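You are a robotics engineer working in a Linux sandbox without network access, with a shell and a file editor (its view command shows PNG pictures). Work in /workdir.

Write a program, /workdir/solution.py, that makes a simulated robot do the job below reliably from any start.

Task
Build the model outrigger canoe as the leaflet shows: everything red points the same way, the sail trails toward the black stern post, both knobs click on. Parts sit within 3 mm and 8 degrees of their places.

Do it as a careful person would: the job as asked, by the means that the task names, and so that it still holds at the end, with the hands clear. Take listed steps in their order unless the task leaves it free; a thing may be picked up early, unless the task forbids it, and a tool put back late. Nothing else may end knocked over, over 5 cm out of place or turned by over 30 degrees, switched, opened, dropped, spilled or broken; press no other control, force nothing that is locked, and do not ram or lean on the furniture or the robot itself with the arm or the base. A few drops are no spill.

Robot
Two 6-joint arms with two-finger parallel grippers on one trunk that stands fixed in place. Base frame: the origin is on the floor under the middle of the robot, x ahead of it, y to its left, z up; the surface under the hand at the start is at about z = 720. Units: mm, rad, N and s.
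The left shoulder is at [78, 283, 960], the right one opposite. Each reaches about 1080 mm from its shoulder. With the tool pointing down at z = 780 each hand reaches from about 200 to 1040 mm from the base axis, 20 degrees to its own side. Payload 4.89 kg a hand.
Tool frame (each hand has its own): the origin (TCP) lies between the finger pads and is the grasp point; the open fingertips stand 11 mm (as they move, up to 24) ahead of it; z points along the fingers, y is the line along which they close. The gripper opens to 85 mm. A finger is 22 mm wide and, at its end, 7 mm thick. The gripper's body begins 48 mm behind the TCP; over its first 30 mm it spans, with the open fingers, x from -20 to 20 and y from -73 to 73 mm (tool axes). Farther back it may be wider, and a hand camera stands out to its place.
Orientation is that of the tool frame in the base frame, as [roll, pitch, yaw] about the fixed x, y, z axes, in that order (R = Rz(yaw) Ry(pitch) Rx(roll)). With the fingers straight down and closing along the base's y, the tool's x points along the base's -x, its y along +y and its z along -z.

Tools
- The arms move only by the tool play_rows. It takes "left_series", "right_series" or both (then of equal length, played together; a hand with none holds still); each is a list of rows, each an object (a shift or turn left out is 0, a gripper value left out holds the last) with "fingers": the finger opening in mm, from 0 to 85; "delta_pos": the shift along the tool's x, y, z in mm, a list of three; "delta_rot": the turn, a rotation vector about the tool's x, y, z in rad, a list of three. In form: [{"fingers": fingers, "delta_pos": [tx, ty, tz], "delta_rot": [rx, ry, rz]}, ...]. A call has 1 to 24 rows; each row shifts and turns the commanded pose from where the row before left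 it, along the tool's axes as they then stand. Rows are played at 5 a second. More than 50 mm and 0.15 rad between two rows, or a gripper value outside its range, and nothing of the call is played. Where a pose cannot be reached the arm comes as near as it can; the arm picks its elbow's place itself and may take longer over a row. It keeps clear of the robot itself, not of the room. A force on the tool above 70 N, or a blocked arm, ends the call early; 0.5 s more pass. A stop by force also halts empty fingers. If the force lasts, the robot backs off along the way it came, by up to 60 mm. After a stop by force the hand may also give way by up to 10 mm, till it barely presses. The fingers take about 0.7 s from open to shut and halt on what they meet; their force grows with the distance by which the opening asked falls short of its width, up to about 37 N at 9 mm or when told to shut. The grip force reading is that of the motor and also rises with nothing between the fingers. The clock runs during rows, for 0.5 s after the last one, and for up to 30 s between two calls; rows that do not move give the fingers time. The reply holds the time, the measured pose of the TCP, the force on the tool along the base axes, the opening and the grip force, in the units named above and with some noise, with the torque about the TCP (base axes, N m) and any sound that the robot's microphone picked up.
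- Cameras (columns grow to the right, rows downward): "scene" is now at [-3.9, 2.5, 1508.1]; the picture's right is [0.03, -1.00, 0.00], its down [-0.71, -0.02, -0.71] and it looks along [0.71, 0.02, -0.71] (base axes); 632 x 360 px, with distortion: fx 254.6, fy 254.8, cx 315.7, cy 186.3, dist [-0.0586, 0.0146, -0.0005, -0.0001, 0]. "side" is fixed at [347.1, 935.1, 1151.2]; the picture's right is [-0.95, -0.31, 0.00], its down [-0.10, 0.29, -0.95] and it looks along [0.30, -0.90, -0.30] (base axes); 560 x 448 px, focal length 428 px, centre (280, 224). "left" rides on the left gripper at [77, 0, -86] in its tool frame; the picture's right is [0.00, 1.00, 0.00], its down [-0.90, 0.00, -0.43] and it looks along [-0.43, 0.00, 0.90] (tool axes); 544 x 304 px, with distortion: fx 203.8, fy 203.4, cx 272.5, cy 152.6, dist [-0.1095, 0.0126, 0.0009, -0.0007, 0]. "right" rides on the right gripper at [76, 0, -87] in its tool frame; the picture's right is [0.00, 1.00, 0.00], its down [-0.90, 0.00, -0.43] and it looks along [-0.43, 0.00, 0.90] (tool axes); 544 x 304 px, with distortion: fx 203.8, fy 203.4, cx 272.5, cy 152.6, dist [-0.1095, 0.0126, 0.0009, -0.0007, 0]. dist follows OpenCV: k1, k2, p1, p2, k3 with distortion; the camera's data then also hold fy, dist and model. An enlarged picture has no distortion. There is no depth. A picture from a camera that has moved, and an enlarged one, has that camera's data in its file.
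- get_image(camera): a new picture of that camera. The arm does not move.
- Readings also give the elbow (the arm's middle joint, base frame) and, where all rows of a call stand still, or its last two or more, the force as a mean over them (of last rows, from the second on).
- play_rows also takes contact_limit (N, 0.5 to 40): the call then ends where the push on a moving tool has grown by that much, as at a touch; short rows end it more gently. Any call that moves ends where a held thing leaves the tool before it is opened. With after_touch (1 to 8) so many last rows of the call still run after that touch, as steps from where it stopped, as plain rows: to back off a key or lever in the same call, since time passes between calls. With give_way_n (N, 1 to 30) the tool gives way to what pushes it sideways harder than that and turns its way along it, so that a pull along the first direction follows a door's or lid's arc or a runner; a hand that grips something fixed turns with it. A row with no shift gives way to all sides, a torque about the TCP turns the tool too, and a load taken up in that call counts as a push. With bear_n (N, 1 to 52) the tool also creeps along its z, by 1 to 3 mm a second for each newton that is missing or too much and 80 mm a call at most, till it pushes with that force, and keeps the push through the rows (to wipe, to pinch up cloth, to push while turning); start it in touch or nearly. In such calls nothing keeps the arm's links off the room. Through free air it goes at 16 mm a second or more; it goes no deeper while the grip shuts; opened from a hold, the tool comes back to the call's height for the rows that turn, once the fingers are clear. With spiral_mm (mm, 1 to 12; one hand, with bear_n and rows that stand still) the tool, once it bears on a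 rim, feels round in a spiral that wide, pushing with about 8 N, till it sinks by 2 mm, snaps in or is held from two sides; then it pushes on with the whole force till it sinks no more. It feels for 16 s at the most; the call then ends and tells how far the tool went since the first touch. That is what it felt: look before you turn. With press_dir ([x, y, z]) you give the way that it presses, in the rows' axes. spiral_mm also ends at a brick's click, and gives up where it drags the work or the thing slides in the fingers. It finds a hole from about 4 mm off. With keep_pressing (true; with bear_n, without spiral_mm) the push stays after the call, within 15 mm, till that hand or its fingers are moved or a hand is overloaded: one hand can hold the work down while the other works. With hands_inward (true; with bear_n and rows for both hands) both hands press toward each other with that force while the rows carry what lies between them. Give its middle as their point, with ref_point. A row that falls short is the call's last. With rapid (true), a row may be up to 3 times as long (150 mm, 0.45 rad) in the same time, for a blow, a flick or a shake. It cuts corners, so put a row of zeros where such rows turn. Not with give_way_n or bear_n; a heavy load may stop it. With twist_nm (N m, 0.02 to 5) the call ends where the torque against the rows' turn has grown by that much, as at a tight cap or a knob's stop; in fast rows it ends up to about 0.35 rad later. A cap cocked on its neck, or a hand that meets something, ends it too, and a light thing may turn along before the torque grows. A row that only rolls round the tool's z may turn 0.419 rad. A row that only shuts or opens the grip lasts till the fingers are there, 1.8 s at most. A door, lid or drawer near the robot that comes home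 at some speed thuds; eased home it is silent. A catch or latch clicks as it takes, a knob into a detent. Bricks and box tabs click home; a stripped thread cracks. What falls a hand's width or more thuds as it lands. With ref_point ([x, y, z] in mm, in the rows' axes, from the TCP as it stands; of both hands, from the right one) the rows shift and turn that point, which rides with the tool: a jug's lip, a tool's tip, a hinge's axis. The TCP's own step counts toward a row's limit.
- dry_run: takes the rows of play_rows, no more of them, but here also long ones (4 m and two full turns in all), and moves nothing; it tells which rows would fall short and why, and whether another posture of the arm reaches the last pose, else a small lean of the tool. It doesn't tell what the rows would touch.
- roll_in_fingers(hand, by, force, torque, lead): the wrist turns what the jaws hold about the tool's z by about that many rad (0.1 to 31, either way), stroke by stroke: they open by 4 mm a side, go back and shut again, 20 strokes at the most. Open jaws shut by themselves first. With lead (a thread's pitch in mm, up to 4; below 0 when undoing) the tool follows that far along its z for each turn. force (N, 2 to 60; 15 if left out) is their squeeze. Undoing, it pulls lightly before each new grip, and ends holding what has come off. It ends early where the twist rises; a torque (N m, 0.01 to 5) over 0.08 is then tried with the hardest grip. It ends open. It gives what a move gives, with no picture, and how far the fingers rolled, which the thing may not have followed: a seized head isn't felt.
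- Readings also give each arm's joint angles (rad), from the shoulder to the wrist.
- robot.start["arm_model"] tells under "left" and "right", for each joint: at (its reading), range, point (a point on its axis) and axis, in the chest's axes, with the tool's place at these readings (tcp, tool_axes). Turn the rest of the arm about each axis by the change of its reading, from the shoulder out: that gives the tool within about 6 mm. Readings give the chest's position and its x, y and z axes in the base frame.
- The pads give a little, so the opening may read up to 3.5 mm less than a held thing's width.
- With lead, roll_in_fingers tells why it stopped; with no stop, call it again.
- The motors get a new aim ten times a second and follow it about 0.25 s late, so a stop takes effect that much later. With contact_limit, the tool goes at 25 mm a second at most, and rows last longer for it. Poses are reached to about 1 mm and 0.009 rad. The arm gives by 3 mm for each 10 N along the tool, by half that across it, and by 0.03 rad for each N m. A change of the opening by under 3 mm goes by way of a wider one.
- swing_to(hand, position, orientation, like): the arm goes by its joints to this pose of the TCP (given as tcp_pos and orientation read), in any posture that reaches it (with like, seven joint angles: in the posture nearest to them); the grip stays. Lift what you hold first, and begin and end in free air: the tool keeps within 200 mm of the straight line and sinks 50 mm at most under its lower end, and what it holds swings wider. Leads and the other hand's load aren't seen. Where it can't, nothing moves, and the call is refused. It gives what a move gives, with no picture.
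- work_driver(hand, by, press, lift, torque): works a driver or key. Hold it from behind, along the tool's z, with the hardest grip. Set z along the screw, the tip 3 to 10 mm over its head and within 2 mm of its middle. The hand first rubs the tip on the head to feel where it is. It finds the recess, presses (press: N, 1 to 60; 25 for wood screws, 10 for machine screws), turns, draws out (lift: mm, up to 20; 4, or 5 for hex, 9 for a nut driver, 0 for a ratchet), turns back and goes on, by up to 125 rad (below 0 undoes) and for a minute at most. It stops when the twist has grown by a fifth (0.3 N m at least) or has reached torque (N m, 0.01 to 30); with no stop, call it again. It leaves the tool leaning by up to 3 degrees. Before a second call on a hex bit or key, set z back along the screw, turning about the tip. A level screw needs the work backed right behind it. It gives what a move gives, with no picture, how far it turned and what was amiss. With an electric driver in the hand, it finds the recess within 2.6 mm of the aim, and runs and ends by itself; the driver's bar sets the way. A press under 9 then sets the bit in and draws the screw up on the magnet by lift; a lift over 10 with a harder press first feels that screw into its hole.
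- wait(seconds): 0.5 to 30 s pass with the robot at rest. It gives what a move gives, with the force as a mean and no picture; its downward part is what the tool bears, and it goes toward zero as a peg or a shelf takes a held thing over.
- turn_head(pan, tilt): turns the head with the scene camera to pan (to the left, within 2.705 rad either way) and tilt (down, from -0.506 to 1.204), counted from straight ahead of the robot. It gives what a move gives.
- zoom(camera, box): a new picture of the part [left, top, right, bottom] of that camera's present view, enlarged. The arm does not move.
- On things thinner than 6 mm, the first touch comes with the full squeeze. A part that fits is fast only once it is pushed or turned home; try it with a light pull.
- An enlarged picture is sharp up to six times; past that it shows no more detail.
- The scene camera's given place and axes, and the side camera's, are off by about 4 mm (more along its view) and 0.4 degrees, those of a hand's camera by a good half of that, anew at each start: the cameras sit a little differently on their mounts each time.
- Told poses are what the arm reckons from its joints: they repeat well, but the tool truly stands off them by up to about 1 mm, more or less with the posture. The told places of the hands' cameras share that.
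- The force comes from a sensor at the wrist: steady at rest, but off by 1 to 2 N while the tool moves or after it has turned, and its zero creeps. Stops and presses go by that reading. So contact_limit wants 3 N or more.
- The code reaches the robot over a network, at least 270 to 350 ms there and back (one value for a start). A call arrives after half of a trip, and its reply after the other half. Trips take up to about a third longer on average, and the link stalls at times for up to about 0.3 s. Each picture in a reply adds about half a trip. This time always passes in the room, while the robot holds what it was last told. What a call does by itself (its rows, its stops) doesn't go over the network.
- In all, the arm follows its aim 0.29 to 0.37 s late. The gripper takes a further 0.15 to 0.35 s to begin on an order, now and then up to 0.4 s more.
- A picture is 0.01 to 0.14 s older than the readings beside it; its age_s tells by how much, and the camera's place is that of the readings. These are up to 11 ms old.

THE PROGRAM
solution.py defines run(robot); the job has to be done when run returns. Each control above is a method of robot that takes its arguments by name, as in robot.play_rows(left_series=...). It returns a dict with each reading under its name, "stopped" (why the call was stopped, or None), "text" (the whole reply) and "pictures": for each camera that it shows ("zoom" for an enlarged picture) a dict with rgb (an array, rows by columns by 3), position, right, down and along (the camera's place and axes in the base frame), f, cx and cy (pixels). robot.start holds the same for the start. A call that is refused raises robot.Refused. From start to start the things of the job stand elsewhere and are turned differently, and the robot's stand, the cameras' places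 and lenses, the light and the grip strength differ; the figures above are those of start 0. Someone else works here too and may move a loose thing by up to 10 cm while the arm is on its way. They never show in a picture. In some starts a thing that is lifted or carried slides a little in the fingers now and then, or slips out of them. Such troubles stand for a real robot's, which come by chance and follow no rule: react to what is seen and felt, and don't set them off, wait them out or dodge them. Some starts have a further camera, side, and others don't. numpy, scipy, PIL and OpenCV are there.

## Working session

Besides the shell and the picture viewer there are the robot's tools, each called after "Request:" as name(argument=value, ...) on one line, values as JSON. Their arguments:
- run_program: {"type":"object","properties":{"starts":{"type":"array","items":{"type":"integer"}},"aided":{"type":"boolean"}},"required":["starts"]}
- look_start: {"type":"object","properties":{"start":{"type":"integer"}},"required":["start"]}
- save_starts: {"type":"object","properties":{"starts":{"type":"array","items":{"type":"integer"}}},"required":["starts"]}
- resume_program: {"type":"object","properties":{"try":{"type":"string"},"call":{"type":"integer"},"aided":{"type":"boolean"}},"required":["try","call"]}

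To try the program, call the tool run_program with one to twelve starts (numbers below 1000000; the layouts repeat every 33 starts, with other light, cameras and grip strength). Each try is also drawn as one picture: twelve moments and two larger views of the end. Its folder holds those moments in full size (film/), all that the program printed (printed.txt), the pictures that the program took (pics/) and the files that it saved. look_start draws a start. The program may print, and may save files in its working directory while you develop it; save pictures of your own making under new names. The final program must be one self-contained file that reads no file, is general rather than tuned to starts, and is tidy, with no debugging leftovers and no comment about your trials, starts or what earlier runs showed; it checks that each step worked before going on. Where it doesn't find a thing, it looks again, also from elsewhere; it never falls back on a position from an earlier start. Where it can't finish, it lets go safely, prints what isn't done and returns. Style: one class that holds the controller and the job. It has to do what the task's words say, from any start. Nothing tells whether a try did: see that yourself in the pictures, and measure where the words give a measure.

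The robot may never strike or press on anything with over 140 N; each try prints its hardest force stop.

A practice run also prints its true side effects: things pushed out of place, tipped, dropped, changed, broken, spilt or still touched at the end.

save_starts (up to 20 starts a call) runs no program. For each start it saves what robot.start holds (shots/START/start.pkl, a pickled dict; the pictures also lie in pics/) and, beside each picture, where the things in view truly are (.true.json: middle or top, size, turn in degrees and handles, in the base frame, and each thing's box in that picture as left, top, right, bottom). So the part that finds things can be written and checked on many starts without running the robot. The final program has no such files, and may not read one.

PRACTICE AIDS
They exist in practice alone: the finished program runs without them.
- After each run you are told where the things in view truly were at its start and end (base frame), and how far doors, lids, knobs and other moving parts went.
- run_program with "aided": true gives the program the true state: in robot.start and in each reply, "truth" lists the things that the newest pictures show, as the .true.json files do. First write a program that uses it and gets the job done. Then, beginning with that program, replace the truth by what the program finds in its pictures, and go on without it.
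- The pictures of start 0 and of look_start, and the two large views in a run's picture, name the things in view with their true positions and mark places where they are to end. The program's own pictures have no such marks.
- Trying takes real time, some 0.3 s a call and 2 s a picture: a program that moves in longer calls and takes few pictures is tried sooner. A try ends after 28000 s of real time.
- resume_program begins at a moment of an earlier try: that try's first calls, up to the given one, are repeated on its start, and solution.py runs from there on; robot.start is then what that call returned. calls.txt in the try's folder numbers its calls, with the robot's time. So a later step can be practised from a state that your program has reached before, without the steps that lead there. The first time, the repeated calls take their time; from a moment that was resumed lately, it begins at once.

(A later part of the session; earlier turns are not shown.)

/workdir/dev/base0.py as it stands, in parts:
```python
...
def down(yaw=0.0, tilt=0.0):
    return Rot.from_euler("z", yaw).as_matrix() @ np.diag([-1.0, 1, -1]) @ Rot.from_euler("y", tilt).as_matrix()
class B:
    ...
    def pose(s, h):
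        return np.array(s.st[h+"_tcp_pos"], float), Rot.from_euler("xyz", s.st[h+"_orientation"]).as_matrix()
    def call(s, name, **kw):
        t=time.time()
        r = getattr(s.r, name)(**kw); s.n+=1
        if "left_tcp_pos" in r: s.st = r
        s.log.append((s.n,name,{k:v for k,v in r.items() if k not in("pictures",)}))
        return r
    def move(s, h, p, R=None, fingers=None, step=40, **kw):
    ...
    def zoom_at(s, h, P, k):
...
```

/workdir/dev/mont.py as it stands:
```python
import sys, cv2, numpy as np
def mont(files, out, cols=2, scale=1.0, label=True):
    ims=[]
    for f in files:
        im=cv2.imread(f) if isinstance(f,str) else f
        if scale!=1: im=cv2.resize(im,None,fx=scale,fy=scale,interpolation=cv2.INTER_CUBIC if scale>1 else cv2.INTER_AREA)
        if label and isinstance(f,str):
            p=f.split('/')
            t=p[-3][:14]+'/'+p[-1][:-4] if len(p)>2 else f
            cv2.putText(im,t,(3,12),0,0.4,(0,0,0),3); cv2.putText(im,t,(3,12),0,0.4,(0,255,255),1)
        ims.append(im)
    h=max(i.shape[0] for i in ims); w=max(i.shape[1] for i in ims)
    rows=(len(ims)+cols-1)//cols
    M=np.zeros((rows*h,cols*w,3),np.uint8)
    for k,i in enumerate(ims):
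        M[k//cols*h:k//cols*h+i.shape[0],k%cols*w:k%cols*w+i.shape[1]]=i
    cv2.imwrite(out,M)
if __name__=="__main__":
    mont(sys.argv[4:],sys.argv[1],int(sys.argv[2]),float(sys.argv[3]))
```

View /tmp/m.png

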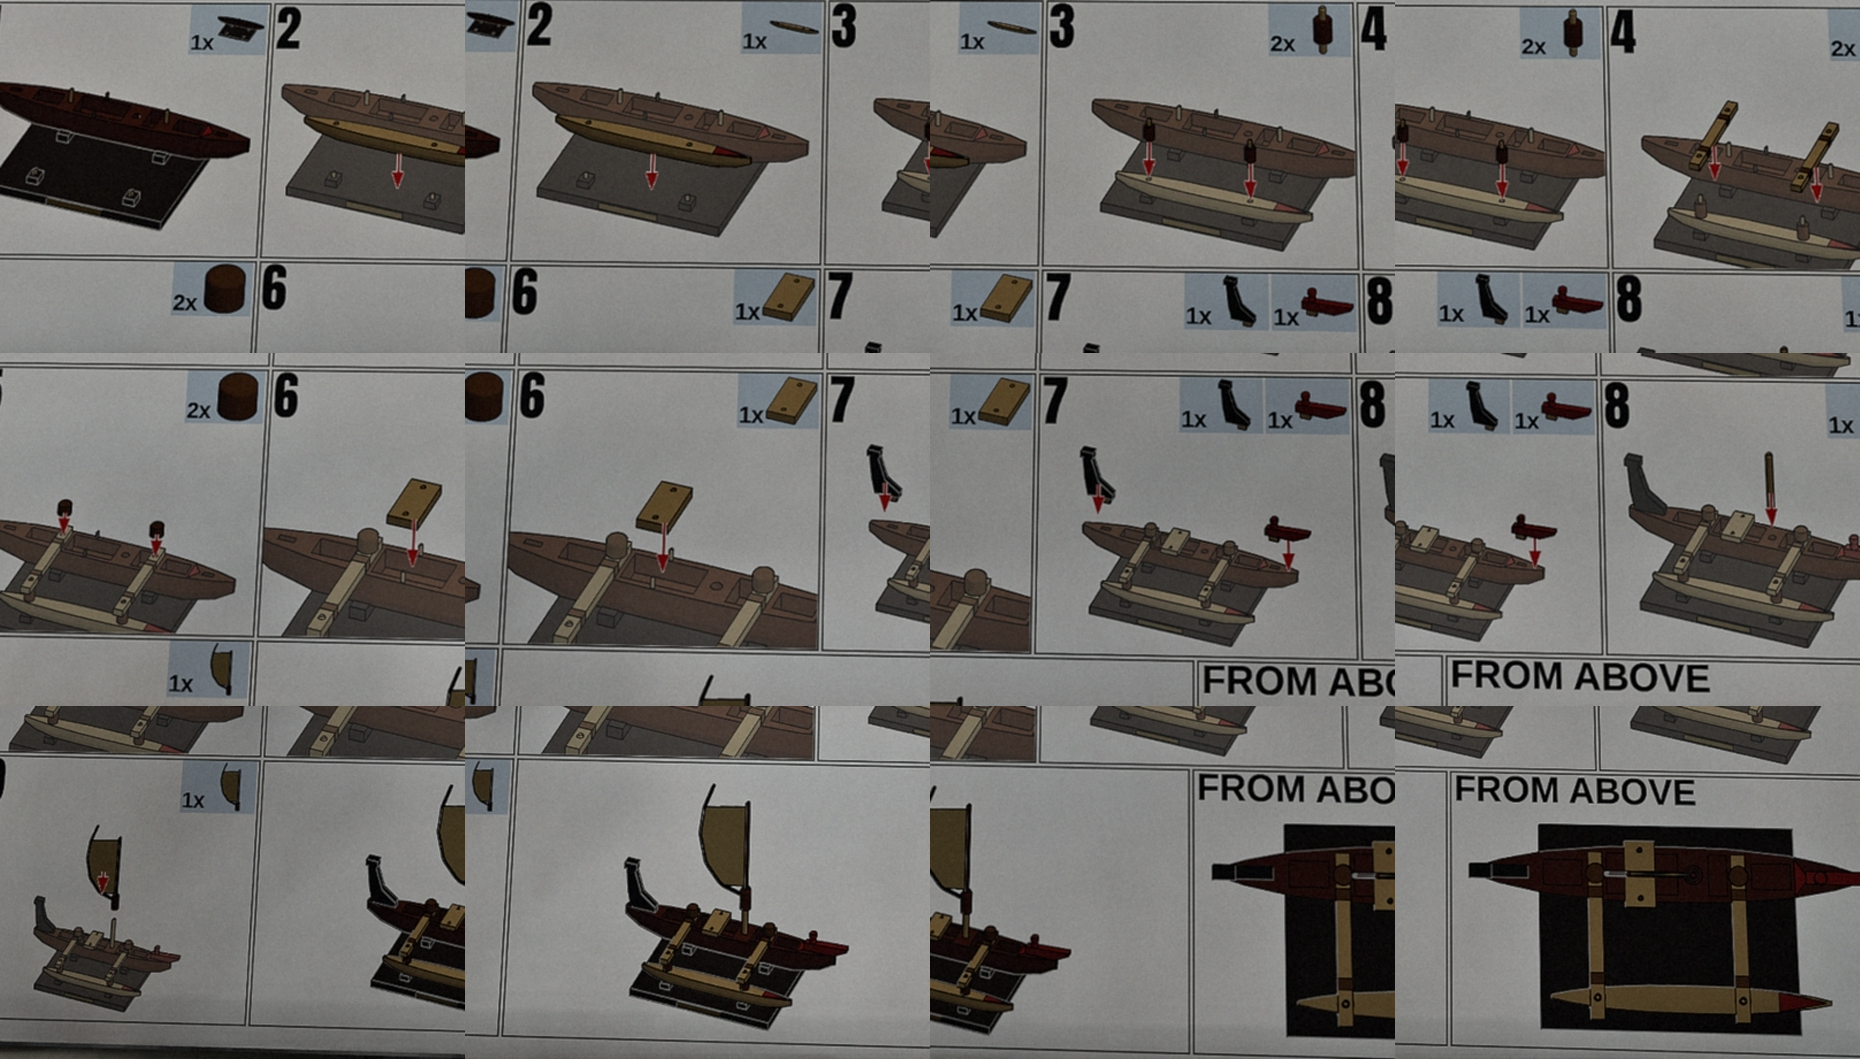

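```bash
cd /workdir; python3 - <<'EOF'
import pickle,cv2,numpy as np
from scipy.spatial.transform import Rotation as Rot
for s in range(20):
    st=pickle.load(open(f'shots/{s}/start.pkl','rb'))
    o=[s]
    for h in ('left','right'):
        p=st['pictures'][h]; R=Rot.from_euler('xyz',st[h+'_orientation']).as_matrix()
        g=cv2.cvtColor(p['rgb'],cv2.COLOR_RGB2GRAY).astype(np.float32)
        a=cv2.GaussianBlur(g,(0,0),0.7); b=cv2.GaussianBlur(g,(0,0),2)
        sh=np.percentile(np.abs(cv2.Sobel(a,-1,1,0)),99)/np.percentile(np.abs(cv2.Sobel(b,-1,1,0)),99)
        o+=[p['rgb'].shape[:2],p['f'],(R.T@(p['position']-st[h+'_tcp_pos'])).round(0).tolist(),(R.T@p['along']).round(2).tolist(),round(float(sh),2)]
    o+=[p['dist'][:2],st['pictures']['scene']['f']]
    print(*o)
EOF
python3 dev/mont.py /tmp/m.png 3 1 shots/{1,9,10,12,14,19}/pics/000_{left,right}.png
```

```text
0 (304, 544) 203.8 [77.0, -1.0, -86.0] [-0.43, -0.0, 0.9] 1.64 (304, 544) 203.8 [75.0, 0.0, -87.0] [-0.43, 0.0, 0.9] 1.77 [-0.1095  0.0126] 254.6
1 (304, 544) 203.8 [75.0, 0.0, -87.0] [-0.43, 0.0, 0.9] 1.66 (304, 544) 203.8 [76.0, 1.0, -87.0] [-0.43, -0.0, 0.9] 1.76 [-0.1095  0.0126] 264.6
2 (304, 544) 203.8 [75.0, 0.0, -86.0] [-0.43, -0.0, 0.9] 1.96 (304, 544) 203.8 [76.0, 0.0, -87.0] [-0.43, -0.0, 0.9] 1.59 [-0.1095  0.0126] 276.5
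3 (304, 544) 203.8 [75.0, 2.0, -86.0] [-0.43, -0.0, 0.9] 1.84 (304, 544) 203.8 [76.0, -0.0, -87.0] [-0.43, -0.0, 0.9] 1.75 [-0.1095  0.0126] 287.1
4 (304, 544) 203.8 [76.0, -1.0, -87.0] [-0.43, 0.0, 0.9] 1.97 (304, 544) 203.8 [75.0, -0.0, -87.0] [-0.43, -0.0, 0.9] 2.2 [-0.1095  0.0126] 293.2
5 (304, 544) 203.8 [74.0, 0.0, -86.0] [-0.43, 0.0, 0.9] 1.79 (304, 544) 203.8 [76.0, 0.0, -87.0] [-0.43, -0.0, 0.9] 1.9 [-0.1095  0.0126] 242.3
6 (304, 544) 203.8 [75.0, 0.0, -86.0] [-0.43, 0.0, 0.9] 1.85 (304, 544) 203.8 [76.0, 0.0, -87.0] [-0.43, 0.0, 0.9] 1.7 [-0.1095  0.0126] 320.4
7 (304, 544) 203.8 [74.0, -1.0, -86.0] [-0.43, -0.0, 0.9] 1.85 (304, 544) 203.8 [75.0, 1.0, -87.0] [-0.43, 0.0, 0.9] 1.77 [-0.1095  0.0126] 313.6
8 (304, 544) 203.8 [76.0, 1.0, -86.0] [-0.43, 0.0, 0.9] 1.68 (304, 544) 203.8 [76.0, -0.0, -87.0] [-0.43, -0.0, 0.9] 1.83 [-0.1095  0.0126] 270.8
9 (304, 544) 203.8 [75.0, 1.0, -87.0] [-0.43, 0.0, 0.9] 1.75 (304, 544) 203.8 [76.0, 0.0, -87.0] [-0.43, -0.0, 0.9] 1.55 [-0.1095  0.0126] 289.3
10 (304, 544) 203.8 [76.0, 1.0, -86.0] [-0.43, -0.0, 0.9] 2.0 (304, 544) 203.8 [76.0, -1.0, -88.0] [-0.43, -0.0, 0.9] 1.55 [-0.1095  0.0126] 256.7
11 (304, 544) 203.8 [75.0, 1.0, -86.0] [-0.43, -0.0, 0.9] 2.03 (304, 544) 203.8 [76.0, 0.0, -88.0] [-0.43, 0.0, 0.9] 1.77 [-0.1095  0.0126] 246.8
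12 (304, 544) 203.8 [75.0, 1.0, -86.0] [-0.43, -0.0, 0.9] 2.3 (304, 544) 203.8 [77.0, -0.0, -87.0] [-0.43, 0.0, 0.9] 1.85 [-0.1095  0.0126] 275.4
13 (304, 544) 203.8 [77.0, -0.0, -87.0] [-0.43, -0.0, 0.9] 1.98 (304, 544) 203.8 [76.0, -1.0, -87.0] [-0.43, -0.0, 0.9] 1.96 [-0.1095  0.0126] 294.9
14 (304, 544) 203.8 [75.0, 1.0, -86.0] [-0.43, 0.0, 0.9] 1.86 (304, 544) 203.8 [76.0, 0.0, -87.0] [-0.43, 0.0, 0.9] 1.7 [-0.1095  0.0126] 280.8
15 (304, 544) 203.8 [76.0, 1.0, -86.0] [-0.43, 0.0, 0.9] 1.65 (304, 544) 203.8 [77.0, -0.0, -87.0] [-0.43, 0.0, 0.9] 1.93 [-0.1095  0.0126] 285.9
16 (304, 544) 203.8 [77.0, -1.0, -86.0] [-0.43, -0.0, 0.9] 2.1 (304, 544) 203.8 [75.0, -1.0, -87.0] [-0.43, -0.0, 0.9] 1.88 [-0.1095  0.0126] 276.9
17 (304, 544) 203.8 [76.0, 1.0, -86.0] [-0.43, 0.0, 0.9] 2.2 (304, 544) 203.8 [77.0, -0.0, -87.0] [-0.43, 0.0, 0.9] 1.79 [-0.1095  0.0126] 321.4
18 (304, 544) 203.8 [76.0, -1.0, -86.0] [-0.43, 0.0, 0.9] 1.65 (304, 544) 203.8 [75.0, 0.0, -87.0] [-0.43, -0.0, 0.9] 1.94 [-0.1095  0.0126] 294.6
19 (304, 544) 203.8 [75.0, -1.0, -86.0] [-0.43, -0.0, 0.9] 1.97 (304, 544) 203.8 [75.0, 1.0, -87.0] [-0.43, -0.0, 0.9] 2.57 [-0.1095  0.0126] 256.5
```

View /tmp/m.png

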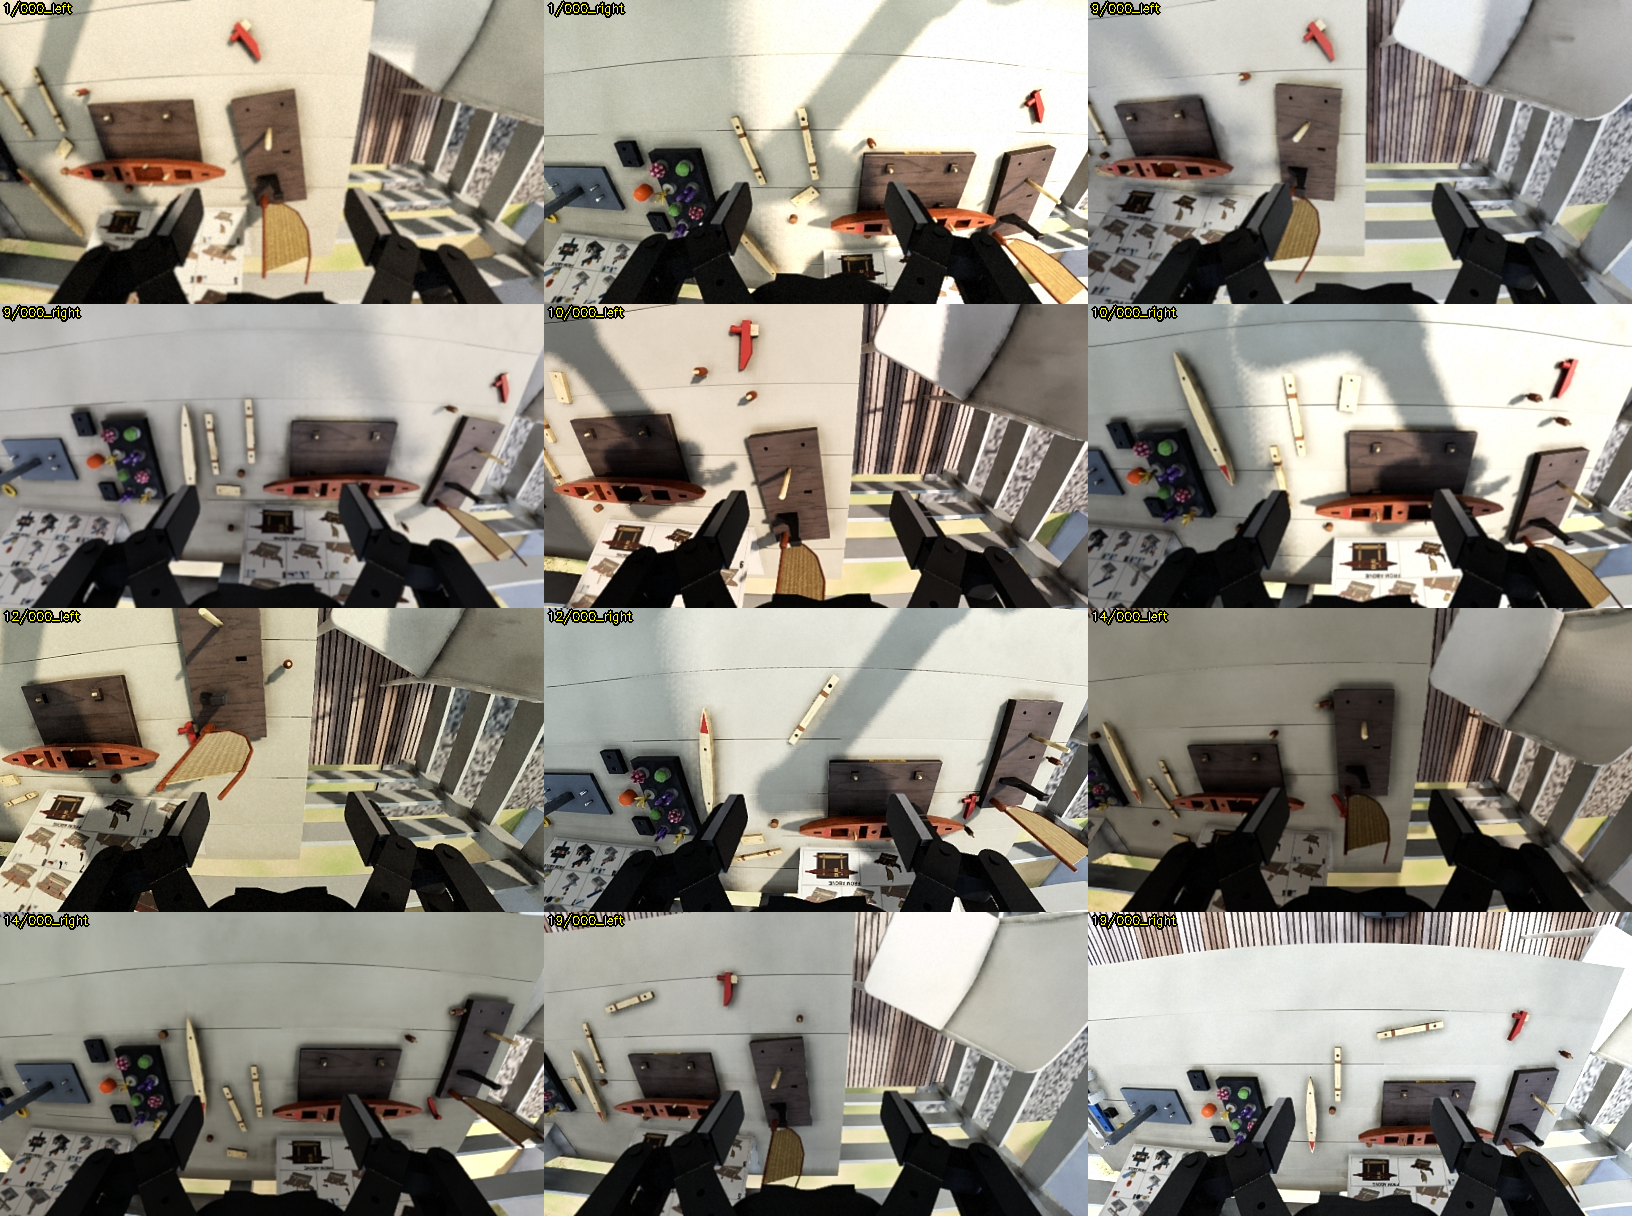

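```bash
cd /workdir; cat dev/base0.py > solution.py; cat >> solution.py <<'EOF'
def run(robot):
    b = B(robot); t0=time.time(); h="right"
    def show(tag, r, full=False):
        p,R=b.pose(h)
        print(tag, r["time_s"], p, Rot.from_matrix(down().T@R).as_rotvec().round(4), r[h+"_contact_force"], r[h+"_grip_width"], r[h+"_gripper_force"], r["stopped"], round(time.time()-t0,1))
        if full: print([l for l in r["text"].split("\n") if not l.startswith(("left_","right_","chest","head","time"))], [k for k in r if not k.startswith(("left_","right_"))])
    def rows(tag, rs, full=False, **kw):
        show(tag, b.call("play_rows", right_series=rs, **kw), full)
    b.move(h, [450, -100, 800], down())
    for i in range(3): rows("zero", [{}] if i else [{"delta_pos":[0,0,0]}])
    for i in range(4): rows("x0.3", [{"delta_pos":[0.3,0,0]}])
    for i in range(2): rows("x-1", [{"delta_pos":[-1,0,0]}])
    for i in range(2):
        rows("y+40", [{"delta_pos":[0,40,0]}]*2)
        rows("y-40", [{"delta_pos":[0,-10,0]}]*8+[{},{}])
    rows("shut", [{"fingers":0}], True)
    rows("down", [{"delta_pos":[0,0,20]}]*2+[{},{}])
    rows("touch", [{"delta_pos":[0,0,1.5]}]*20, True, contact_limit=5)
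    rows("zero", [{}]*3, True)
    rows("zero", [{}]*3)
    rows("d1", [{"delta_pos":[0,0,1]},{},{}])
    rows("d1", [{"delta_pos":[0,0,1]},{},{}])
    rows("d1", [{"delta_pos":[0,0,1]},{},{}])
    rows("up", [{"delta_pos":[0,0,-10]},{},{}])
    rows("bear", [{}]*8, True, bear_n=10)
    rows("zero", [{}]*3)
    rows("up", [{"delta_pos":[0,0,-10]},{},{}])
    rows("spiral", [{}]*8, True, bear_n=10, spiral_mm=3)
    rows("up", [{"delta_pos":[0,0,-50]},{},{}])
    for w in (10,20,40,60,85):
        rows("w", [{"fingers":w}])
    b.call("turn_head", pan=-0.2, tilt=0.9)
    b.call("zoom", camera="scene", box=[230,80,400,260])
    b.move(h, [450, -100, 800], down(1.4))
    b.call("zoom", camera="scene", box=[230,80,400,260])
    b.move(h, [450, 100, 900], down(0))
    b.call("get_image", camera="side")
    b.call("zoom", camera="side", box=[280,70,480,250])
    b.move(h, [450, 100, 900], down(-1.6))
    b.call("zoom", camera="side", box=[280,70,480,250])
EOF
```

```text
(no output)
```

Request:
run_program(starts=[0], aided=true)

```text
start 0: the program ran to its end; ended at 87 s after 42 calls; force stops 0; side effects: none; picture: runs/005_start0/film.png
truly, at the start (base frame, mm): outrigger float middle [696.0, -321.0, 731.0], turned -18.0 degrees; strut middle [1023.0, 332.0, 743.0], turned -69.0 degrees; boom middle [928.0, -233.0, 725.0], turned -170.0 degrees; strut middle [684.0, 289.0, 743.0], turned -62.0 degrees; boom middle [592.0, -215.0, 725.0], turned -72.0 degrees; canoe seat middle [804.0, -155.0, 724.0], turned 102.0 degrees; prow board middle [473.0, 249.0, 726.0], turned 79.0 degrees; stern post middle [795.0, 370.0, 779.0], turned -90.0 degrees; mast middle [685.0, 385.0, 777.0], turned -90.0 degrees; sail middle [855.0, 388.0,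 855.0], turned -90.0 degrees; boom knob middle [865.0, -88.0, 728.0], turned 19.0 degrees; boom knob middle [867.0, -272.0, 728.0], turned -44.0 degrees; parts block middle [745.0, 385.0, 746.0], turned -90.0 degrees; canoe hull middle [735.0, 70.0, 764.0], turned -90.0 degrees; green coral middle [659.0, -417.0, 749.0], turned -90.0 degrees; purple coral middle [713.0, -418.0, 757.0], turned -90.0 degrees
truly, at the end (base frame, mm): outrigger float middle [696.0, -321.0, 731.0], turned -18.0 degrees; strut middle [1023.0, 332.0, 743.0], turned -69.0 degrees; boom middle [928.0, -233.0, 725.0], turned -170.0 degrees; strut middle [684.0, 289.0, 743.0], turned -62.0 degrees; boom middle [592.0, -215.0, 725.0], turned -72.0 degrees; canoe seat middle [804.0, -155.0, 724.0], turned 102.0 degrees; prow board middle [473.0, 249.0, 726.0], turned 79.0 degrees; stern post middle [795.0, 370.0, 779.0], turned -90.0 degrees; mast middle [685.0, 385.0, 777.0], turned -90.0 degrees; sail middle [855.0, 388.0, 855.0], turned -90.0 degrees; boom knob middle [865.0, -88.0, 728.0], turned 19.0 degrees; boom knob middle [867.0, -272.0, 728.0], turned -44.0 degrees; parts block middle [745.0, 385.0, 746.0], turned -90.0 degrees; canoe hull middle [735.0, 70.0, 764.0], turned -90.0 degrees
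4] [0.0, 0.4, -0.5] 0.0 26.6 None 27.4
["right joints allow a turn about the tool's z of: [2.618, -3.491]"] ['stopped', 'text', 'time_s', "right joints allow a turn about the tool's z of", 'chest position', 'chest axes', 'head pan, tilt', 'truth', 'pictures']
zero 32.5 [450.3 -99.9 743.7] [-0.0006  0.     -0.0004] [0.1, 0.4, -0.8] 0.0 26.3 None 28.7
d1 34.1 [450.3 -99.9 743.7] [-0.0006  0.     -0.0004] [-0.8, 0.5, 1.7] 0.0 27.3 None 30.0
d1 35.7 [450.3 -99.9 743.7] [-0.0006  0.     -0.0004] [-1.5, -0.2, 5.1] 0.0 26.6 None 31.3
d1 37.3 [450.3 -99.9 743.7] [-0.0006  0.     -0.0004] [-2.1, -0.8, 7.5] 0.0 26.6 None 33.5
up 38.9 [450.4 -99.7 750.7] [-0.0006  0.     -0.0004] [0.4, 0.6, -0.7] 0.0 27.2 None 34.8
bear 41.5 [450.6 -99.9 743.4] [-0.0006  0.     -0.0004] [-1.9, -0.8, 10.5] 0.0 26.8 None 37.1
["right joints allow a turn about the tool's z of: [2.618, -3.491]"] ['stopped', 'text', 'time_s', "right joints allow a turn about the tool's z of", 'chest position', 'chest axes', 'head pan, tilt', 'truth', 'pictures']
zero 43.2 [450.6 -99.9 743.4] [-0.0006  0.     -0.0004] [-2.2, -1.0, 10.3] 0.0 26.6 None 39.3
up 44.8 [450.5 -99.7 749.4] [-0.0006  0.     -0.0004] [0.2, 0.0, -0.4] 0.0 26.8 None 40.7
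spiral 62.8 [ 448.  -100.4  743.4] [ 0.0036 -0.     -0.0176] [3.0, -2.3, 7.4] 0.0 26.5 None 59.6
["right joints allow a turn about the tool's z of: [2.618, -3.491]", 'the right tool went since the first touch: [-2.7, -0.8, 0.0]'] ['stopped', 'text', 'time_s', "right joints allow a turn about the tool's z of", 'the right tool went since the first touch', 'chest position', 'chest axes', 'head pan, tilt', 'truth', 'pictures']
up 64.4 [446.2 -99.3 790.8] [ 0.0016 -0.002   0.0006] [0.7, 1.1, -1.1] 0.0 26.8 None 61.8
w 66.0 [446.2 -99.3 790.7] [ 0.0016 -0.002   0.0006] [0.6, 0.8, -0.9] 10.0 0.1 None 63.0
w 67.6 [446.1 -99.3 790.7] [ 0.0016 -0.002   0.0006] [0.3, 0.8, -1.0] 20.0 0.0 None 64.2
w 69.2 [446.1 -99.3 790.7] [ 0.0016 -0.002   0.0006] [-0.1, 0.9, -0.7] 40.0 0.1 None 65.3
w 70.8 [446.2 -99.3 790.7] [ 0.0016 -0.002   0.0006] [-0.1, 0.9, -0.8] 60.1 0.0 None 67.2
w 72.6 [446.1 -99.3 790.7] [ 0.0016 -0.002   0.0006] [0.4, 1.0, -0.8] 84.8 0.0 None 68.6
36 move right [ 450. -100.  800.] err [-0.1 -0.3  0.1] [ 0.0006 -0.002  -0.0046] F [-2.3, 4.5, -2.1] w 84.8 []
38 move right [450. 100. 900.] err [ 0.3  0.6 -0.2] [0.0016 0.005  0.0086] F [0.1, 0.4, -0.5] w 84.8 []
41 move right [450. 100. 900.] err [ 0.7 -0.7 -0.1] [ 0.0016 -0.002  -0.0054] F [2.8, -4.8, -0.3] w 84.8 []
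```

```bash
cd /workdir; d=$(ls -d runs/*|tail -1); python3 dev/mont.py /tmp/m.png 3 1 $(ls $d/pics/*.png | grep -v 000_); cat $(ls $d/pics/*.json | tail -1)
```

```text
{"position": [347.1, 935.1, 1151.2], "right": [-0.9493, -0.3145, 0.0], "down": [-0.0954, 0.2881, -0.9528], "along": [0.2997, -0.9045, -0.3035], "f": 1064.4, "cx": 31.1, "cy": 383.3, "age_s": 0.096}
```

View /tmp/m.png

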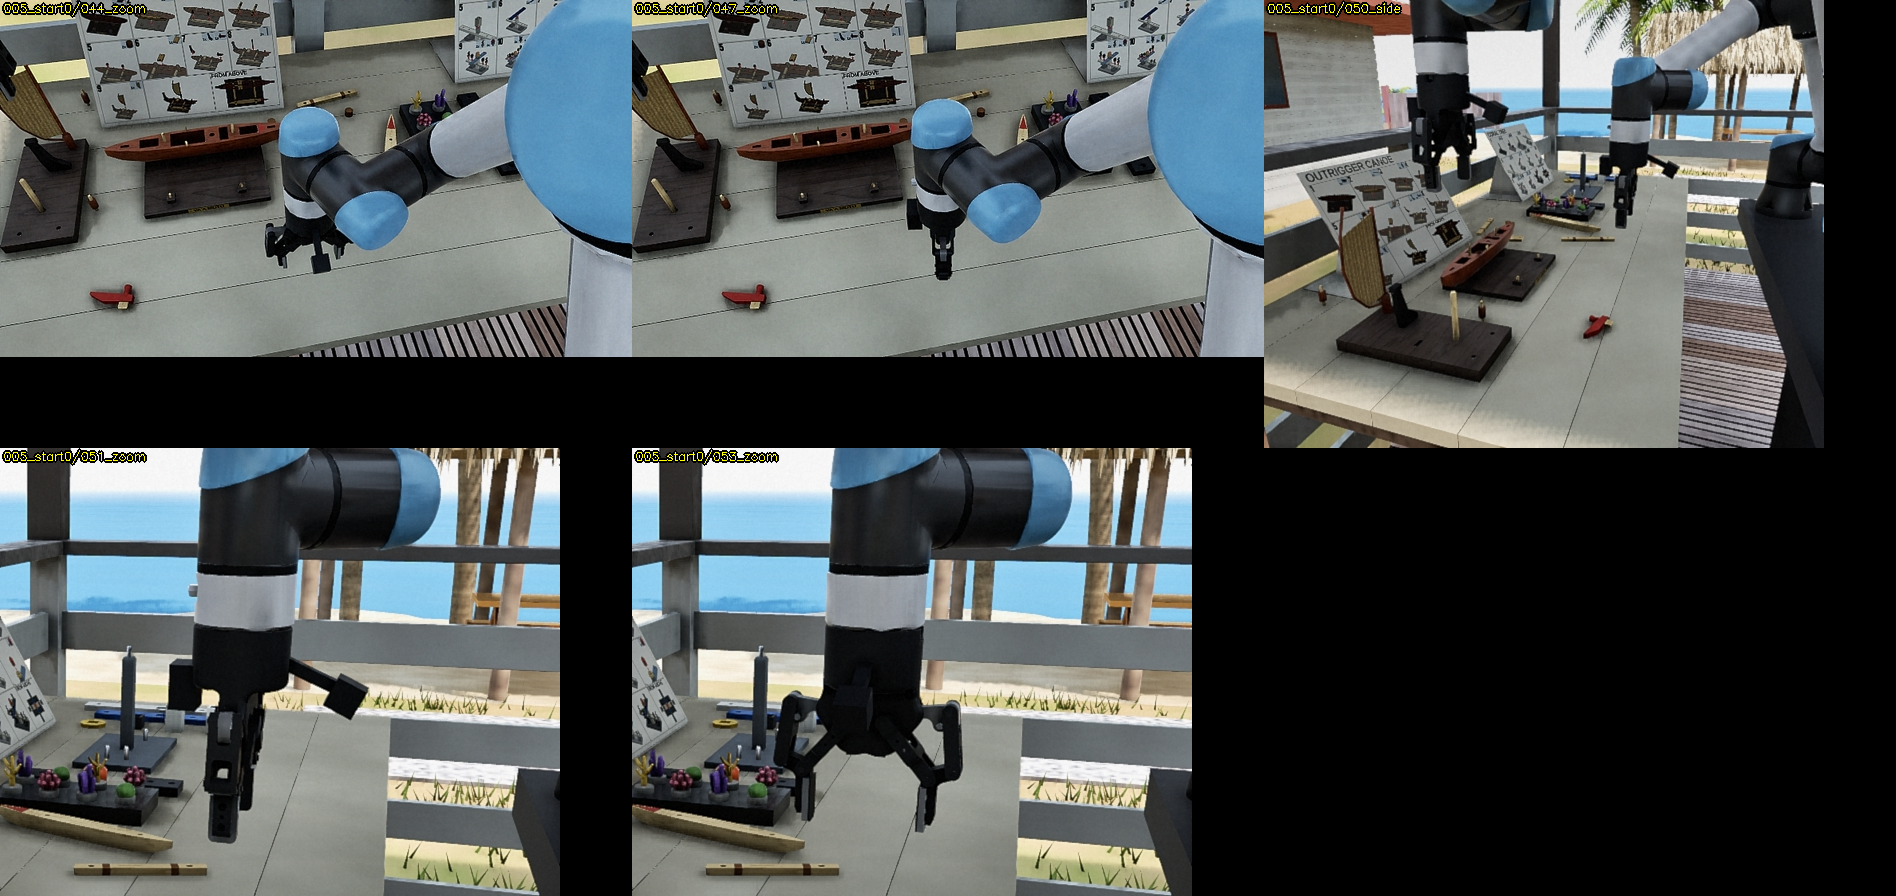

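```bash
cd /workdir; head -19 runs/005_start0/printed.txt | cut -c1-150
```

```text
1 move right [ 450. -100.  800.] err [-0.1  0.  -0.4] [0.0016 0.     0.0004] F [-0.4, 0.0, 1.0] w 85.2 []
zero 3.4 [ 449.9 -100.2  800. ] [0.0004 0.     0.0004] [-0.1, 0.0, -0.1] 85.2 0.1 None 2.8
zero 4.6 [ 449.9 -100.2  799.9] [0.0004 0.     0.0004] [-0.1, 0.2, 0.1] 85.2 0.1 None 3.7
zero 5.8 [ 449.9 -100.2  799.9] [0.0004 0.     0.0004] [-0.1, 0.0, 0.6] 85.2 0.1 None 4.7
x0.3 7.0 [ 449.9 -100.2  800. ] [0.0004 0.     0.0004] [0.0, -0.3, 0.3] 85.2 0.0 None 6.4
x0.3 8.2 [ 449.  -100.1  800. ] [0.0004 0.     0.0004] [0.3, -0.1, 0.9] 85.2 0.0 None 7.4
x0.3 9.4 [ 449.  -100.1  800. ] [0.0004 0.     0.0004] [0.3, -0.5, 0.9] 85.2 0.0 None 8.4
x0.3 10.6 [ 449.  -100.1  800. ] [0.0004 0.     0.0004] [0.2, -0.6, 0.5] 85.2 0.0 None 9.3
x-1 11.8 [ 449.  -100.1  800. ] [0.0004 0.     0.0004] [0.3, -0.5, 0.5] 85.2 0.2 None 10.2
x-1 13.0 [ 450.2 -100.2  799.8] [0.0004 0.     0.0004] [-0.5, 0.1, 1.0] 85.2 0.1 None 11.8
y+40 14.5 [450.1 -20.1 799.8] [0.0036 0.     0.0006] [1.0, -0.8, 0.7] 85.2 0.1 None 13.0
y-40 17.5 [450.5 -99.9 799.9] [-0.0006 -0.      0.0004] [0.4, 0.2, 0.2] 85.2 0.1 None 15.1
y+40 18.9 [450.2 -19.4 799.7] [ 0.0036 -0.     -0.0004] [0.6, 0.0, 0.7] 85.2 0.1 None 16.9
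y-40 21.9 [ 450.3 -100.3  800. ] [-0.0006  0.     -0.0004] [0.2, 0.4, 0.4] 85.2 0.0 None 19.1
shut 23.9 [ 450.3 -100.2  800. ] [-0.0006  0.     -0.0004] [0.7, 0.6, 0.3] 0.0 27.0 None 20.4
["right joints allow a turn about the tool's z of: [2.618, -3.491]"] ['stopped', 'text', 'time_s', "right joints allow a turn about the tool's z of", 
down 25.6 [450.4 -99.5 759.9] [-0.0006  0.     -0.0004] [0.2, -0.2, 1.1] 0.0 26.3 None 22.5
touch 29.3 [450.3 -99.9 743.7] [-0.0006  0.     -0.0004] [0.0, 1.1, -0.4] 0.0 26.6 stopped in row 14 (right hand): the force on the tool changed by as
["right joints allow a turn about the tool's z of: [2.618, -3.491]", "stopped in row 14 (right hand): the force on the tool changed by as much as was 
```

```bash
mkdir -p /workdir/src; cd /workdir
cat > dev/kin0.py <<'EOF'
import numpy as np, cv2, time, os, pickle
from scipy.spatial.transform import Rotation
SIDE = {"left": 1, "right": -1}
UP = np.array([0., 0., 1.])
def unit(v):
    v=np.asarray(v,float); return v/np.maximum(np.linalg.norm(v,axis=-1,keepdims=True),1e-9)
def frame(p=(0,0,0), r=(0,0,0)):
    T=np.eye(4); T[:3,3]=p; T[:3,:3]=Rotation.from_rotvec(r).as_matrix(); return T
def fk(hand,q):
    s=SIDE[hand]; q=np.atleast_2d(q); c=[q[:,i:i+1] for i in range(6)]
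    h=-s*c[0]; e=np.hstack([np.cos(h),np.sin(h),0*h]); n=np.cross(UP,e)
    base=np.array([60,420*s,960.])+0*e
    el=base+425*(e*np.sin(c[1])+UP*np.cos(c[1])); w1=el+392*(e*np.sin(c[1]+c[2])+UP*np.cos(c[1]+c[2]))
    ph=c[1]+c[2]-c[3]; a=e*np.cos(ph)-UP*np.sin(ph); th=s*(c[4]-np.pi/2)
    z=np.cross(n,a)*np.cos(th)+n*np.sin(th)
    x=-a*np.cos(c[5])+s*np.cross(z,a)*np.sin(c[5])
    T=np.tile(np.eye(4),(len(q),1,1)); T[:,:3,0]=x; T[:,:3,1]=np.cross(z,x); T[:,:3,2]=z
    T[:,:3,3]=w1-134*s*n+100*a+242*z
    return T
def ik(hand,T):
    s=SIDE[hand]; T=T.reshape(-1,4,4); x,z=T[:,:3,0],T[:,:3,2]
    W=T[:,:3,3]-242*z-[60,420*s,960]
    h=np.arctan2(W[:,1],W[:,0])+s*np.arcsin(134/np.maximum(np.hypot(W[:,0],W[:,1]),134))
    e=np.stack([np.cos(h),np.sin(h),0*h],1); n=np.cross(UP,e); a=unit(np.cross(z,n))
    w=W-100*a; r=(w*e).sum(1); cs=(r*r+w[:,2]**2-425**2-392**2)/(2*425*392)
    q3=np.arccos(np.clip(cs,-1,1)); q2=np.arctan2(r,w[:,2])-np.arctan2(392*np.sin(q3),425+392*np.cos(q3))
    q4=q2+q3-np.arctan2(-a[:,2],(a*e).sum(1)); q5=np.pi/2+s*np.arcsin((z*n).sum(1))
    q6=np.arctan2(s*(x*np.cross(z,a)).sum(1),-(x*a).sum(1))
    return np.stack([-s*h,q2,q3,q4,q5,q6],1)
def campose(P,az,el,dist,roll=0):
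    "tool pose whose camera looks at P from direction (az, elevation el), fingers on the far/lower side"
    d=-np.array([np.cos(el)*np.cos(az),np.cos(el)*np.sin(az),np.sin(el)])
    right=np.array([np.sin(az),-np.cos(az),0]); dn=np.cross(d,right)
    C=np.eye(4); C[:3,:3]=np.c_[right,dn,d]; C[:3,3]=np.array(P)-dist*d
    C=C@frame(r=(0,0,roll))
    M=np.eye(4); M[:3,:3]=np.c_[[0,1,0],[-.9026,0,-.4305],[-.4305,0,.9026]]; M[:3,3]=[75.7,0,-86.6]
    return C@np.linalg.inv(M)
EOF
cat > /tmp/t.py <<'EOF'
exec(open('dev/kin0.py').read())
for s in (0,5):
    st=pickle.load(open(f'shots/{s}/start.pkl','rb'))
    for h in SIDE:
        q=np.delete(st[h+'_joint angles'],2); T=fk(h,q)[0]
        print(T[:3,3].round(1),st[h+'_tcp_pos'],Rotation.from_matrix(T[:3,:3]).as_euler('xyz').round(3))
        m=st['arm_model'][h]; q=q+np.random.uniform(-.5,.5,6); dq=np.insert(q,2,0)-m['at']
        A=np.eye(4)
        for p,a,d in zip(m['point'],m['axis'],dq): A=A@frame(p,np.array(a)*d)@frame(-np.array(p))
        T0=frame(m['tcp']); T0[:3,:3]=np.array(m['tool_axes']).T
        print(np.abs(frame((0,0,960))@A@T0-fk(h,q)[0]).max(0).round(3), np.abs(ik(h,fk(h,q))-q).max().round(6))
for h,P,az,el,d,roll in [('left',(522,208,743),180,20,170,0),('left',(522,208,743),60,25,170,180),('left',(785,337,790),180,25,200,180),('left',(846,354,860),180,10,300,180),('left',(740,20,785),150,85,180,0),('left',(740,20,785),160,30,280,180)]:
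    T=campose(P,np.radians(az),np.radians(el),d,np.radians(roll)); print(T[:3,3].round(),T[:3,2].round(2),ik(h,T).round(2))
EOF
python3 /tmp/t.py
```

```text
[ 686.2  369.3 1016.6] [686.0, 368.9, 1016.5] [3.141e+00 1.000e-03 3.142e+00]
[0.    0.    0.    0.024] 0.0
[ 541.9 -144.3 1040.6] [541.4, -144.3, 1040.7] [-3.141  0.    -3.142]
[0.    0.    0.    0.048] 0.0
[ 701.5  321.8 1033.9] [701.7, 321.3, 1034.6] [ 3.141e+00 -1.000e-03  3.142e+00]
[0.    0.    0.    0.091] 0.0
[ 640.  -200.7 1081.2] [639.6, -200.1, 1080.8] [3.14e+00 1.00e-03 3.14e+00]
[0.    0.    0.    0.123] 0.0
[477. 208. 792.] [ 0.7  -0.   -0.71] [[0.28 0.7  2.57 4.02 1.77 0.21]]
[555. 266. 740.] [-0.5  -0.87  0.01] [[-0.31  1.09  1.43  0.94  0.83 -0.01]]
[691. 337. 800.] [ 1.   -0.    0.01] [[-0.13  1.26  1.95  4.8   1.44 -3.14]]
[654. 354. 862.] [ 0.96 -0.    0.27] [[-0.19  1.26  1.98  5.08  1.38 -3.09]]
[762.   8. 857.] [-0.3   0.18 -0.94] [[ 0.38  1.25  0.26  1.15  1.62 -0.13]]
[588.  75. 843.] [ 0.94 -0.34 -0.08] [[ 0.37  1.1   2.07  4.66  1.6  -3.14]]
```

```bash
cd /workdir; cat dev/base0.py dev/kin0.py > solution.py; cat >> solution.py <<'EOF'
V=[('left','strut',(522,208,743),180,15,190,6),
('left','prow',(625,446,726),180,88,190,3.5),
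('left','mast',(675,354,785),180,12,230,3),
('left','stern',(785,337,785),190,20,300,4),
('left','sail',(846,354,855),180,15,330,2.0),
('left','sailb',(846,340,785),172,24,350,5),
('left','block',(735,353,740),180,70,330,1.5),
('left','hull',(710,20,770),170,80,260,1.4),
('left','hulls',(740,110,785),150,80,200,2),
('left','hull',(710,20,770),180,20,300,1.6),
('left','hullp',(740,60,785),180,15,270,5),
('left','standp',(670,95,740),180,20,200,6),
('left','hull',(710,20,770),100,60,280,1.3),
('left','hull',(710,20,770),240,55,280,1.3),
('left','park',(450,450,770),180,65,400,1.3),
('right','hull',(710,20,770),190,75,260,1.4),
('right','hullb',(740,-70,785),200,80,200,2),
('right','hull',(710,20,770),260,60,280,1.3),
('right','hull',(710,20,770),140,55,280,1.3),
('right','float',(822,-394,735),96,88,250,1.9),
('right','float',(822,-394,735),96,35,280,2.1),
('right','knob',(765,-319,728),170,25,190,6),
('right','boom',(720,-232,725),120,88,190,2.5),
('right','seat',(550,-385,725),196,88,190,5),
('right','boom',(720,-232,725),140,35,220,3),
]
def run(robot):
    b = B(robot); out=[]
    def keep(tag,h,r):
        p,R=b.pose(h); T=frame(p); T[:3,:3]=R
        out.append(dict(tag=tag,hand=h,T=T,w=b.st[h+"_grip_width"],pic=list(r["pictures"].values())[0],truth=r.get("truth")))
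        if len(out)==1: print(list(r))
    seen=set()
    for h,tag,P,az,el,d,k in V:
        T=campose(P,np.radians(az),np.radians(el),d)
        if h not in seen:
            seen.add(h); b.move(h,[430,SIDE[h]*200,880],down(0,0.4))
            for w in (85,40,15):
                b.call("play_rows",**{h+"_series":[{"fingers":w},{},{}]})
                p,R=b.pose(h); keep("fingers",h,b.zoom_at(h,p+R[:,2]*5,2.4))
            b.call("play_rows",**{h+"_series":[{"fingers":85}]})
        p,R=b.pose(h)
        if np.linalg.norm(p-T[:3,3])>100:
            b.move(h,[p[0],p[1],max(p[2],870)]); b.move(h,[T[0,3],T[1,3],max(T[2,3],870)],T[:3,:3])
        b.move(h,T[:3,3],T[:3,:3]); b.call("play_rows",**{h+"_series":[{}]})
        keep(tag,h,b.zoom_at(h,P,k))
    pickle.dump(out,open("cap.pkl","wb"))
if __name__=="__main__":
    for h,tag,P,az,el,d,k in V:
        T=campose(P,np.radians(az),np.radians(el),d); print(tag,T[:3,3].round(),T[:3,2].round(2),ik(h,T).round(2))
EOF
sed -i 's/^        print(s.n, "move".*$//' solution.py; python3 solution.py
```

```text
strut [453. 208. 793.] [ 0.76 -0.   -0.65] [[0.33 0.81 2.61 4.26 1.82 0.22]]
prow [653. 446. 806.] [-0.4   0.   -0.92] [[-0.23  0.67  1.51  1.78  1.66 -0.21]]
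mast [565. 354. 840.] [ 0.79 -0.   -0.61] [[-0.22  0.64  2.57  4.11  1.39 -0.14]]
stern [620. 308. 879.] [ 0.69  0.12 -0.71] [[0.02 0.43 2.33 3.53 1.71 0.14]]
sail [642. 354. 942.] [ 0.76 -0.   -0.65] [[-0.17  0.3   2.34  3.49  1.44 -0.11]]
sailb [642. 369. 911.] [ 0.64 -0.09 -0.76] [[-0.25  0.29  2.3   3.26  1.32 -0.3 ]]
block [689. 353. 957.] [-0.1  0.  -1. ] [[-0.1   0.43  1.51  1.84  1.58 -0.1 ]]
hull [715.  19. 922.] [-0.26  0.05 -0.96] [[0.36 0.89 0.79 1.42 1.52 0.18]]
hulls [753. 102. 878.] [-0.23  0.13 -0.96] [[ 0.27  0.91  0.87  1.52  1.64 -0.24]]
hull [543.  20. 864.] [ 0.7  -0.   -0.71] [[0.64 0.56 2.09 3.32 2.   0.49]]
hullp [594.  60. 856.] [ 0.76 -0.   -0.65] [[0.53 0.64 2.08 3.51 1.96 0.36]]
standp [597.  95. 800.] [ 0.7  -0.   -0.71] [[0.45 0.72 2.12 3.56 1.88 0.33]]
hull [700.  77. 932.] [ 0.01 -0.08 -1.  ] [[ 0.28  0.59  1.35  1.98  1.5  -1.11]]
hull [674. -42. 926.] [ 0.08  0.14 -0.99] [[0.52 0.74 1.11 1.85 1.74 1.57]]
park [ 356.  450. 1045.] [-0.01  0.   -1.  ] [[-0.56 -0.55  2.21  1.65  1.58 -0.56]]
hull [701.  18. 922.] [-0.18 -0.03 -0.98] [[0.41 0.86 0.87 1.55 1.53 0.23]]
hullb [754. -65. 878.] [-0.25 -0.09 -0.96] [[ 0.3   0.97  0.76  1.46  1.58 -0.04]]
hull [700. -37. 932.] [ 0.01  0.08 -1.  ] [[ 0.34  0.64  1.28  1.95  1.5  -1.06]]
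hull [655.  66. 926.] [ 0.13 -0.11 -0.99] [[0.56 0.71 1.18 1.94 1.73 1.25]]
float [ 825. -420.  875.] [-0.04  0.4  -0.92] [[-0.3   0.8   1.14  1.77  1.19  1.14]]
float [ 809. -274.  858.] [ 0.05 -0.49 -0.87] [[0.17 0.85 1.17 1.98 2.08 1.65]]
knob [ 707. -309.  790.] [ 0.63 -0.11 -0.77] [[0.01 0.72 2.06 3.46 1.69 0.14]]
boom [ 734. -256.  805.] [-0.2   0.35 -0.92] [[-0.08  0.76  1.41  1.92  1.24  0.93]]
seat [ 577. -377.  805.] [-0.38 -0.11 -0.92] [[-0.11  0.53  1.77  1.92  1.72 -0.36]]
boom [ 665. -186.  813.] [ 0.38 -0.32 -0.87] [[0.32 0.63 1.86 2.77 2.   0.95]]
```

Request:
run_program(starts=[17], aided=true)

```text
start 17: the program ran to its end; ended at 177 s after 123 calls; force stops 0; side effects: none; picture: runs/006_start17/film.png
truly, at the start (base frame, mm): outrigger float middle [822.0, -394.0, 731.0], turned -174.0 degrees; strut middle [810.0, 187.0, 743.0], turned 51.0 degrees; boom middle [720.0, -232.0, 725.0], turned -60.0 degrees; strut middle [522.0, 208.0, 743.0], turned -28.0 degrees; boom middle [810.0, -54.0, 725.0], turned -174.0 degrees; canoe seat middle [550.0, -385.0, 724.0], turned 16.0 degrees; prow board middle [625.0, 446.0, 726.0], turned -158.0 degrees; stern post middle [785.0, 337.0, 779.0], turned -91.0 degrees; mast middle [675.0, 354.0, 777.0], turned -91.0 degrees; sail middle [846.0, 354.0, 855.0], turned -91.0 degrees; boom knob middle [765.0, -319.0, 728.0], turned 43.0 degrees; boom knob middle [835.0, -336.0, 728.0], turned -120.0 degrees; canoe hull middle [685.0, 20.0, 764.0], turned -90.0 degrees; parts block middle [735.0, 353.0, 746.0], turned -91.0 degrees; green coral middle [609.0, -467.0, 749.0], turned -90.0 degrees; purple coral middle [663.0, -468.0, 757.0], turned -90.0 degrees
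truly, at the end (base frame, mm): outrigger float middle [822.0, -394.0, 731.0], turned -174.0 degrees; strut middle [810.0, 187.0, 743.0], turned 51.0 degrees; boom middle [720.0, -232.0, 725.0], turned -60.0 degrees; strut middle [522.0, 208.0, 743.0], turned -28.0 degrees; boom middle [810.0, -54.0, 725.0], turned -174.0 degrees; canoe seat middle [550.0, -385.0, 724.0], turned 16.0 degrees; prow board middle [625.0, 446.0, 726.0], turned -158.0 degrees; stern post middle [785.0, 337.0, 779.0], turned -91.0 degrees; mast middle [675.0, 354.0, 777.0], turned -91.0 degrees; sail middle [846.0, 354.0, 855.0], turned -91.0 degrees; boom knob middle [765.0, -319.0, 728.0], turned 43.0 degrees; boom knob middle [835.0, -336.0, 728.0], turned -120.0 degrees; canoe hull middle [685.0, 20.0, 764.0], turned -90.0 degrees; purple coral middle [663.0, -468.0, 757.0], turned -90.0 degrees; pink coral middle [717.0, -467.0, 753.0], turned -40.0 degrees; green coral middle [609.0, -467.0, 749.0], turned -90.0 degrees
['stopped', 'text', '2.23 times; it has an f, cx and cy of its own', 'truth', 'pictures']
```

```bash
cd /workdir; d=$(ls -d runs/*|tail -1); mkdir -p data; cp $d/cap.pkl data/cap17.pkl; python3 - <<'EOF'
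import pickle,cv2,sys
sys.path.insert(0,'dev')
from mont import mont
D=pickle.load(open('data/cap17.pkl','rb'))
ims=[]
for i,d in enumerate(D):
    im=d['pic']['rgb'][:,:,::-1].copy(); cv2.putText(im,f"{i} {d['tag']}",(3,20),0,0.7,(0,255,255),2); ims.append(im)
mont(ims,'/tmp/m.png',5,0.7)
EOF
```

```text
(no output)
```

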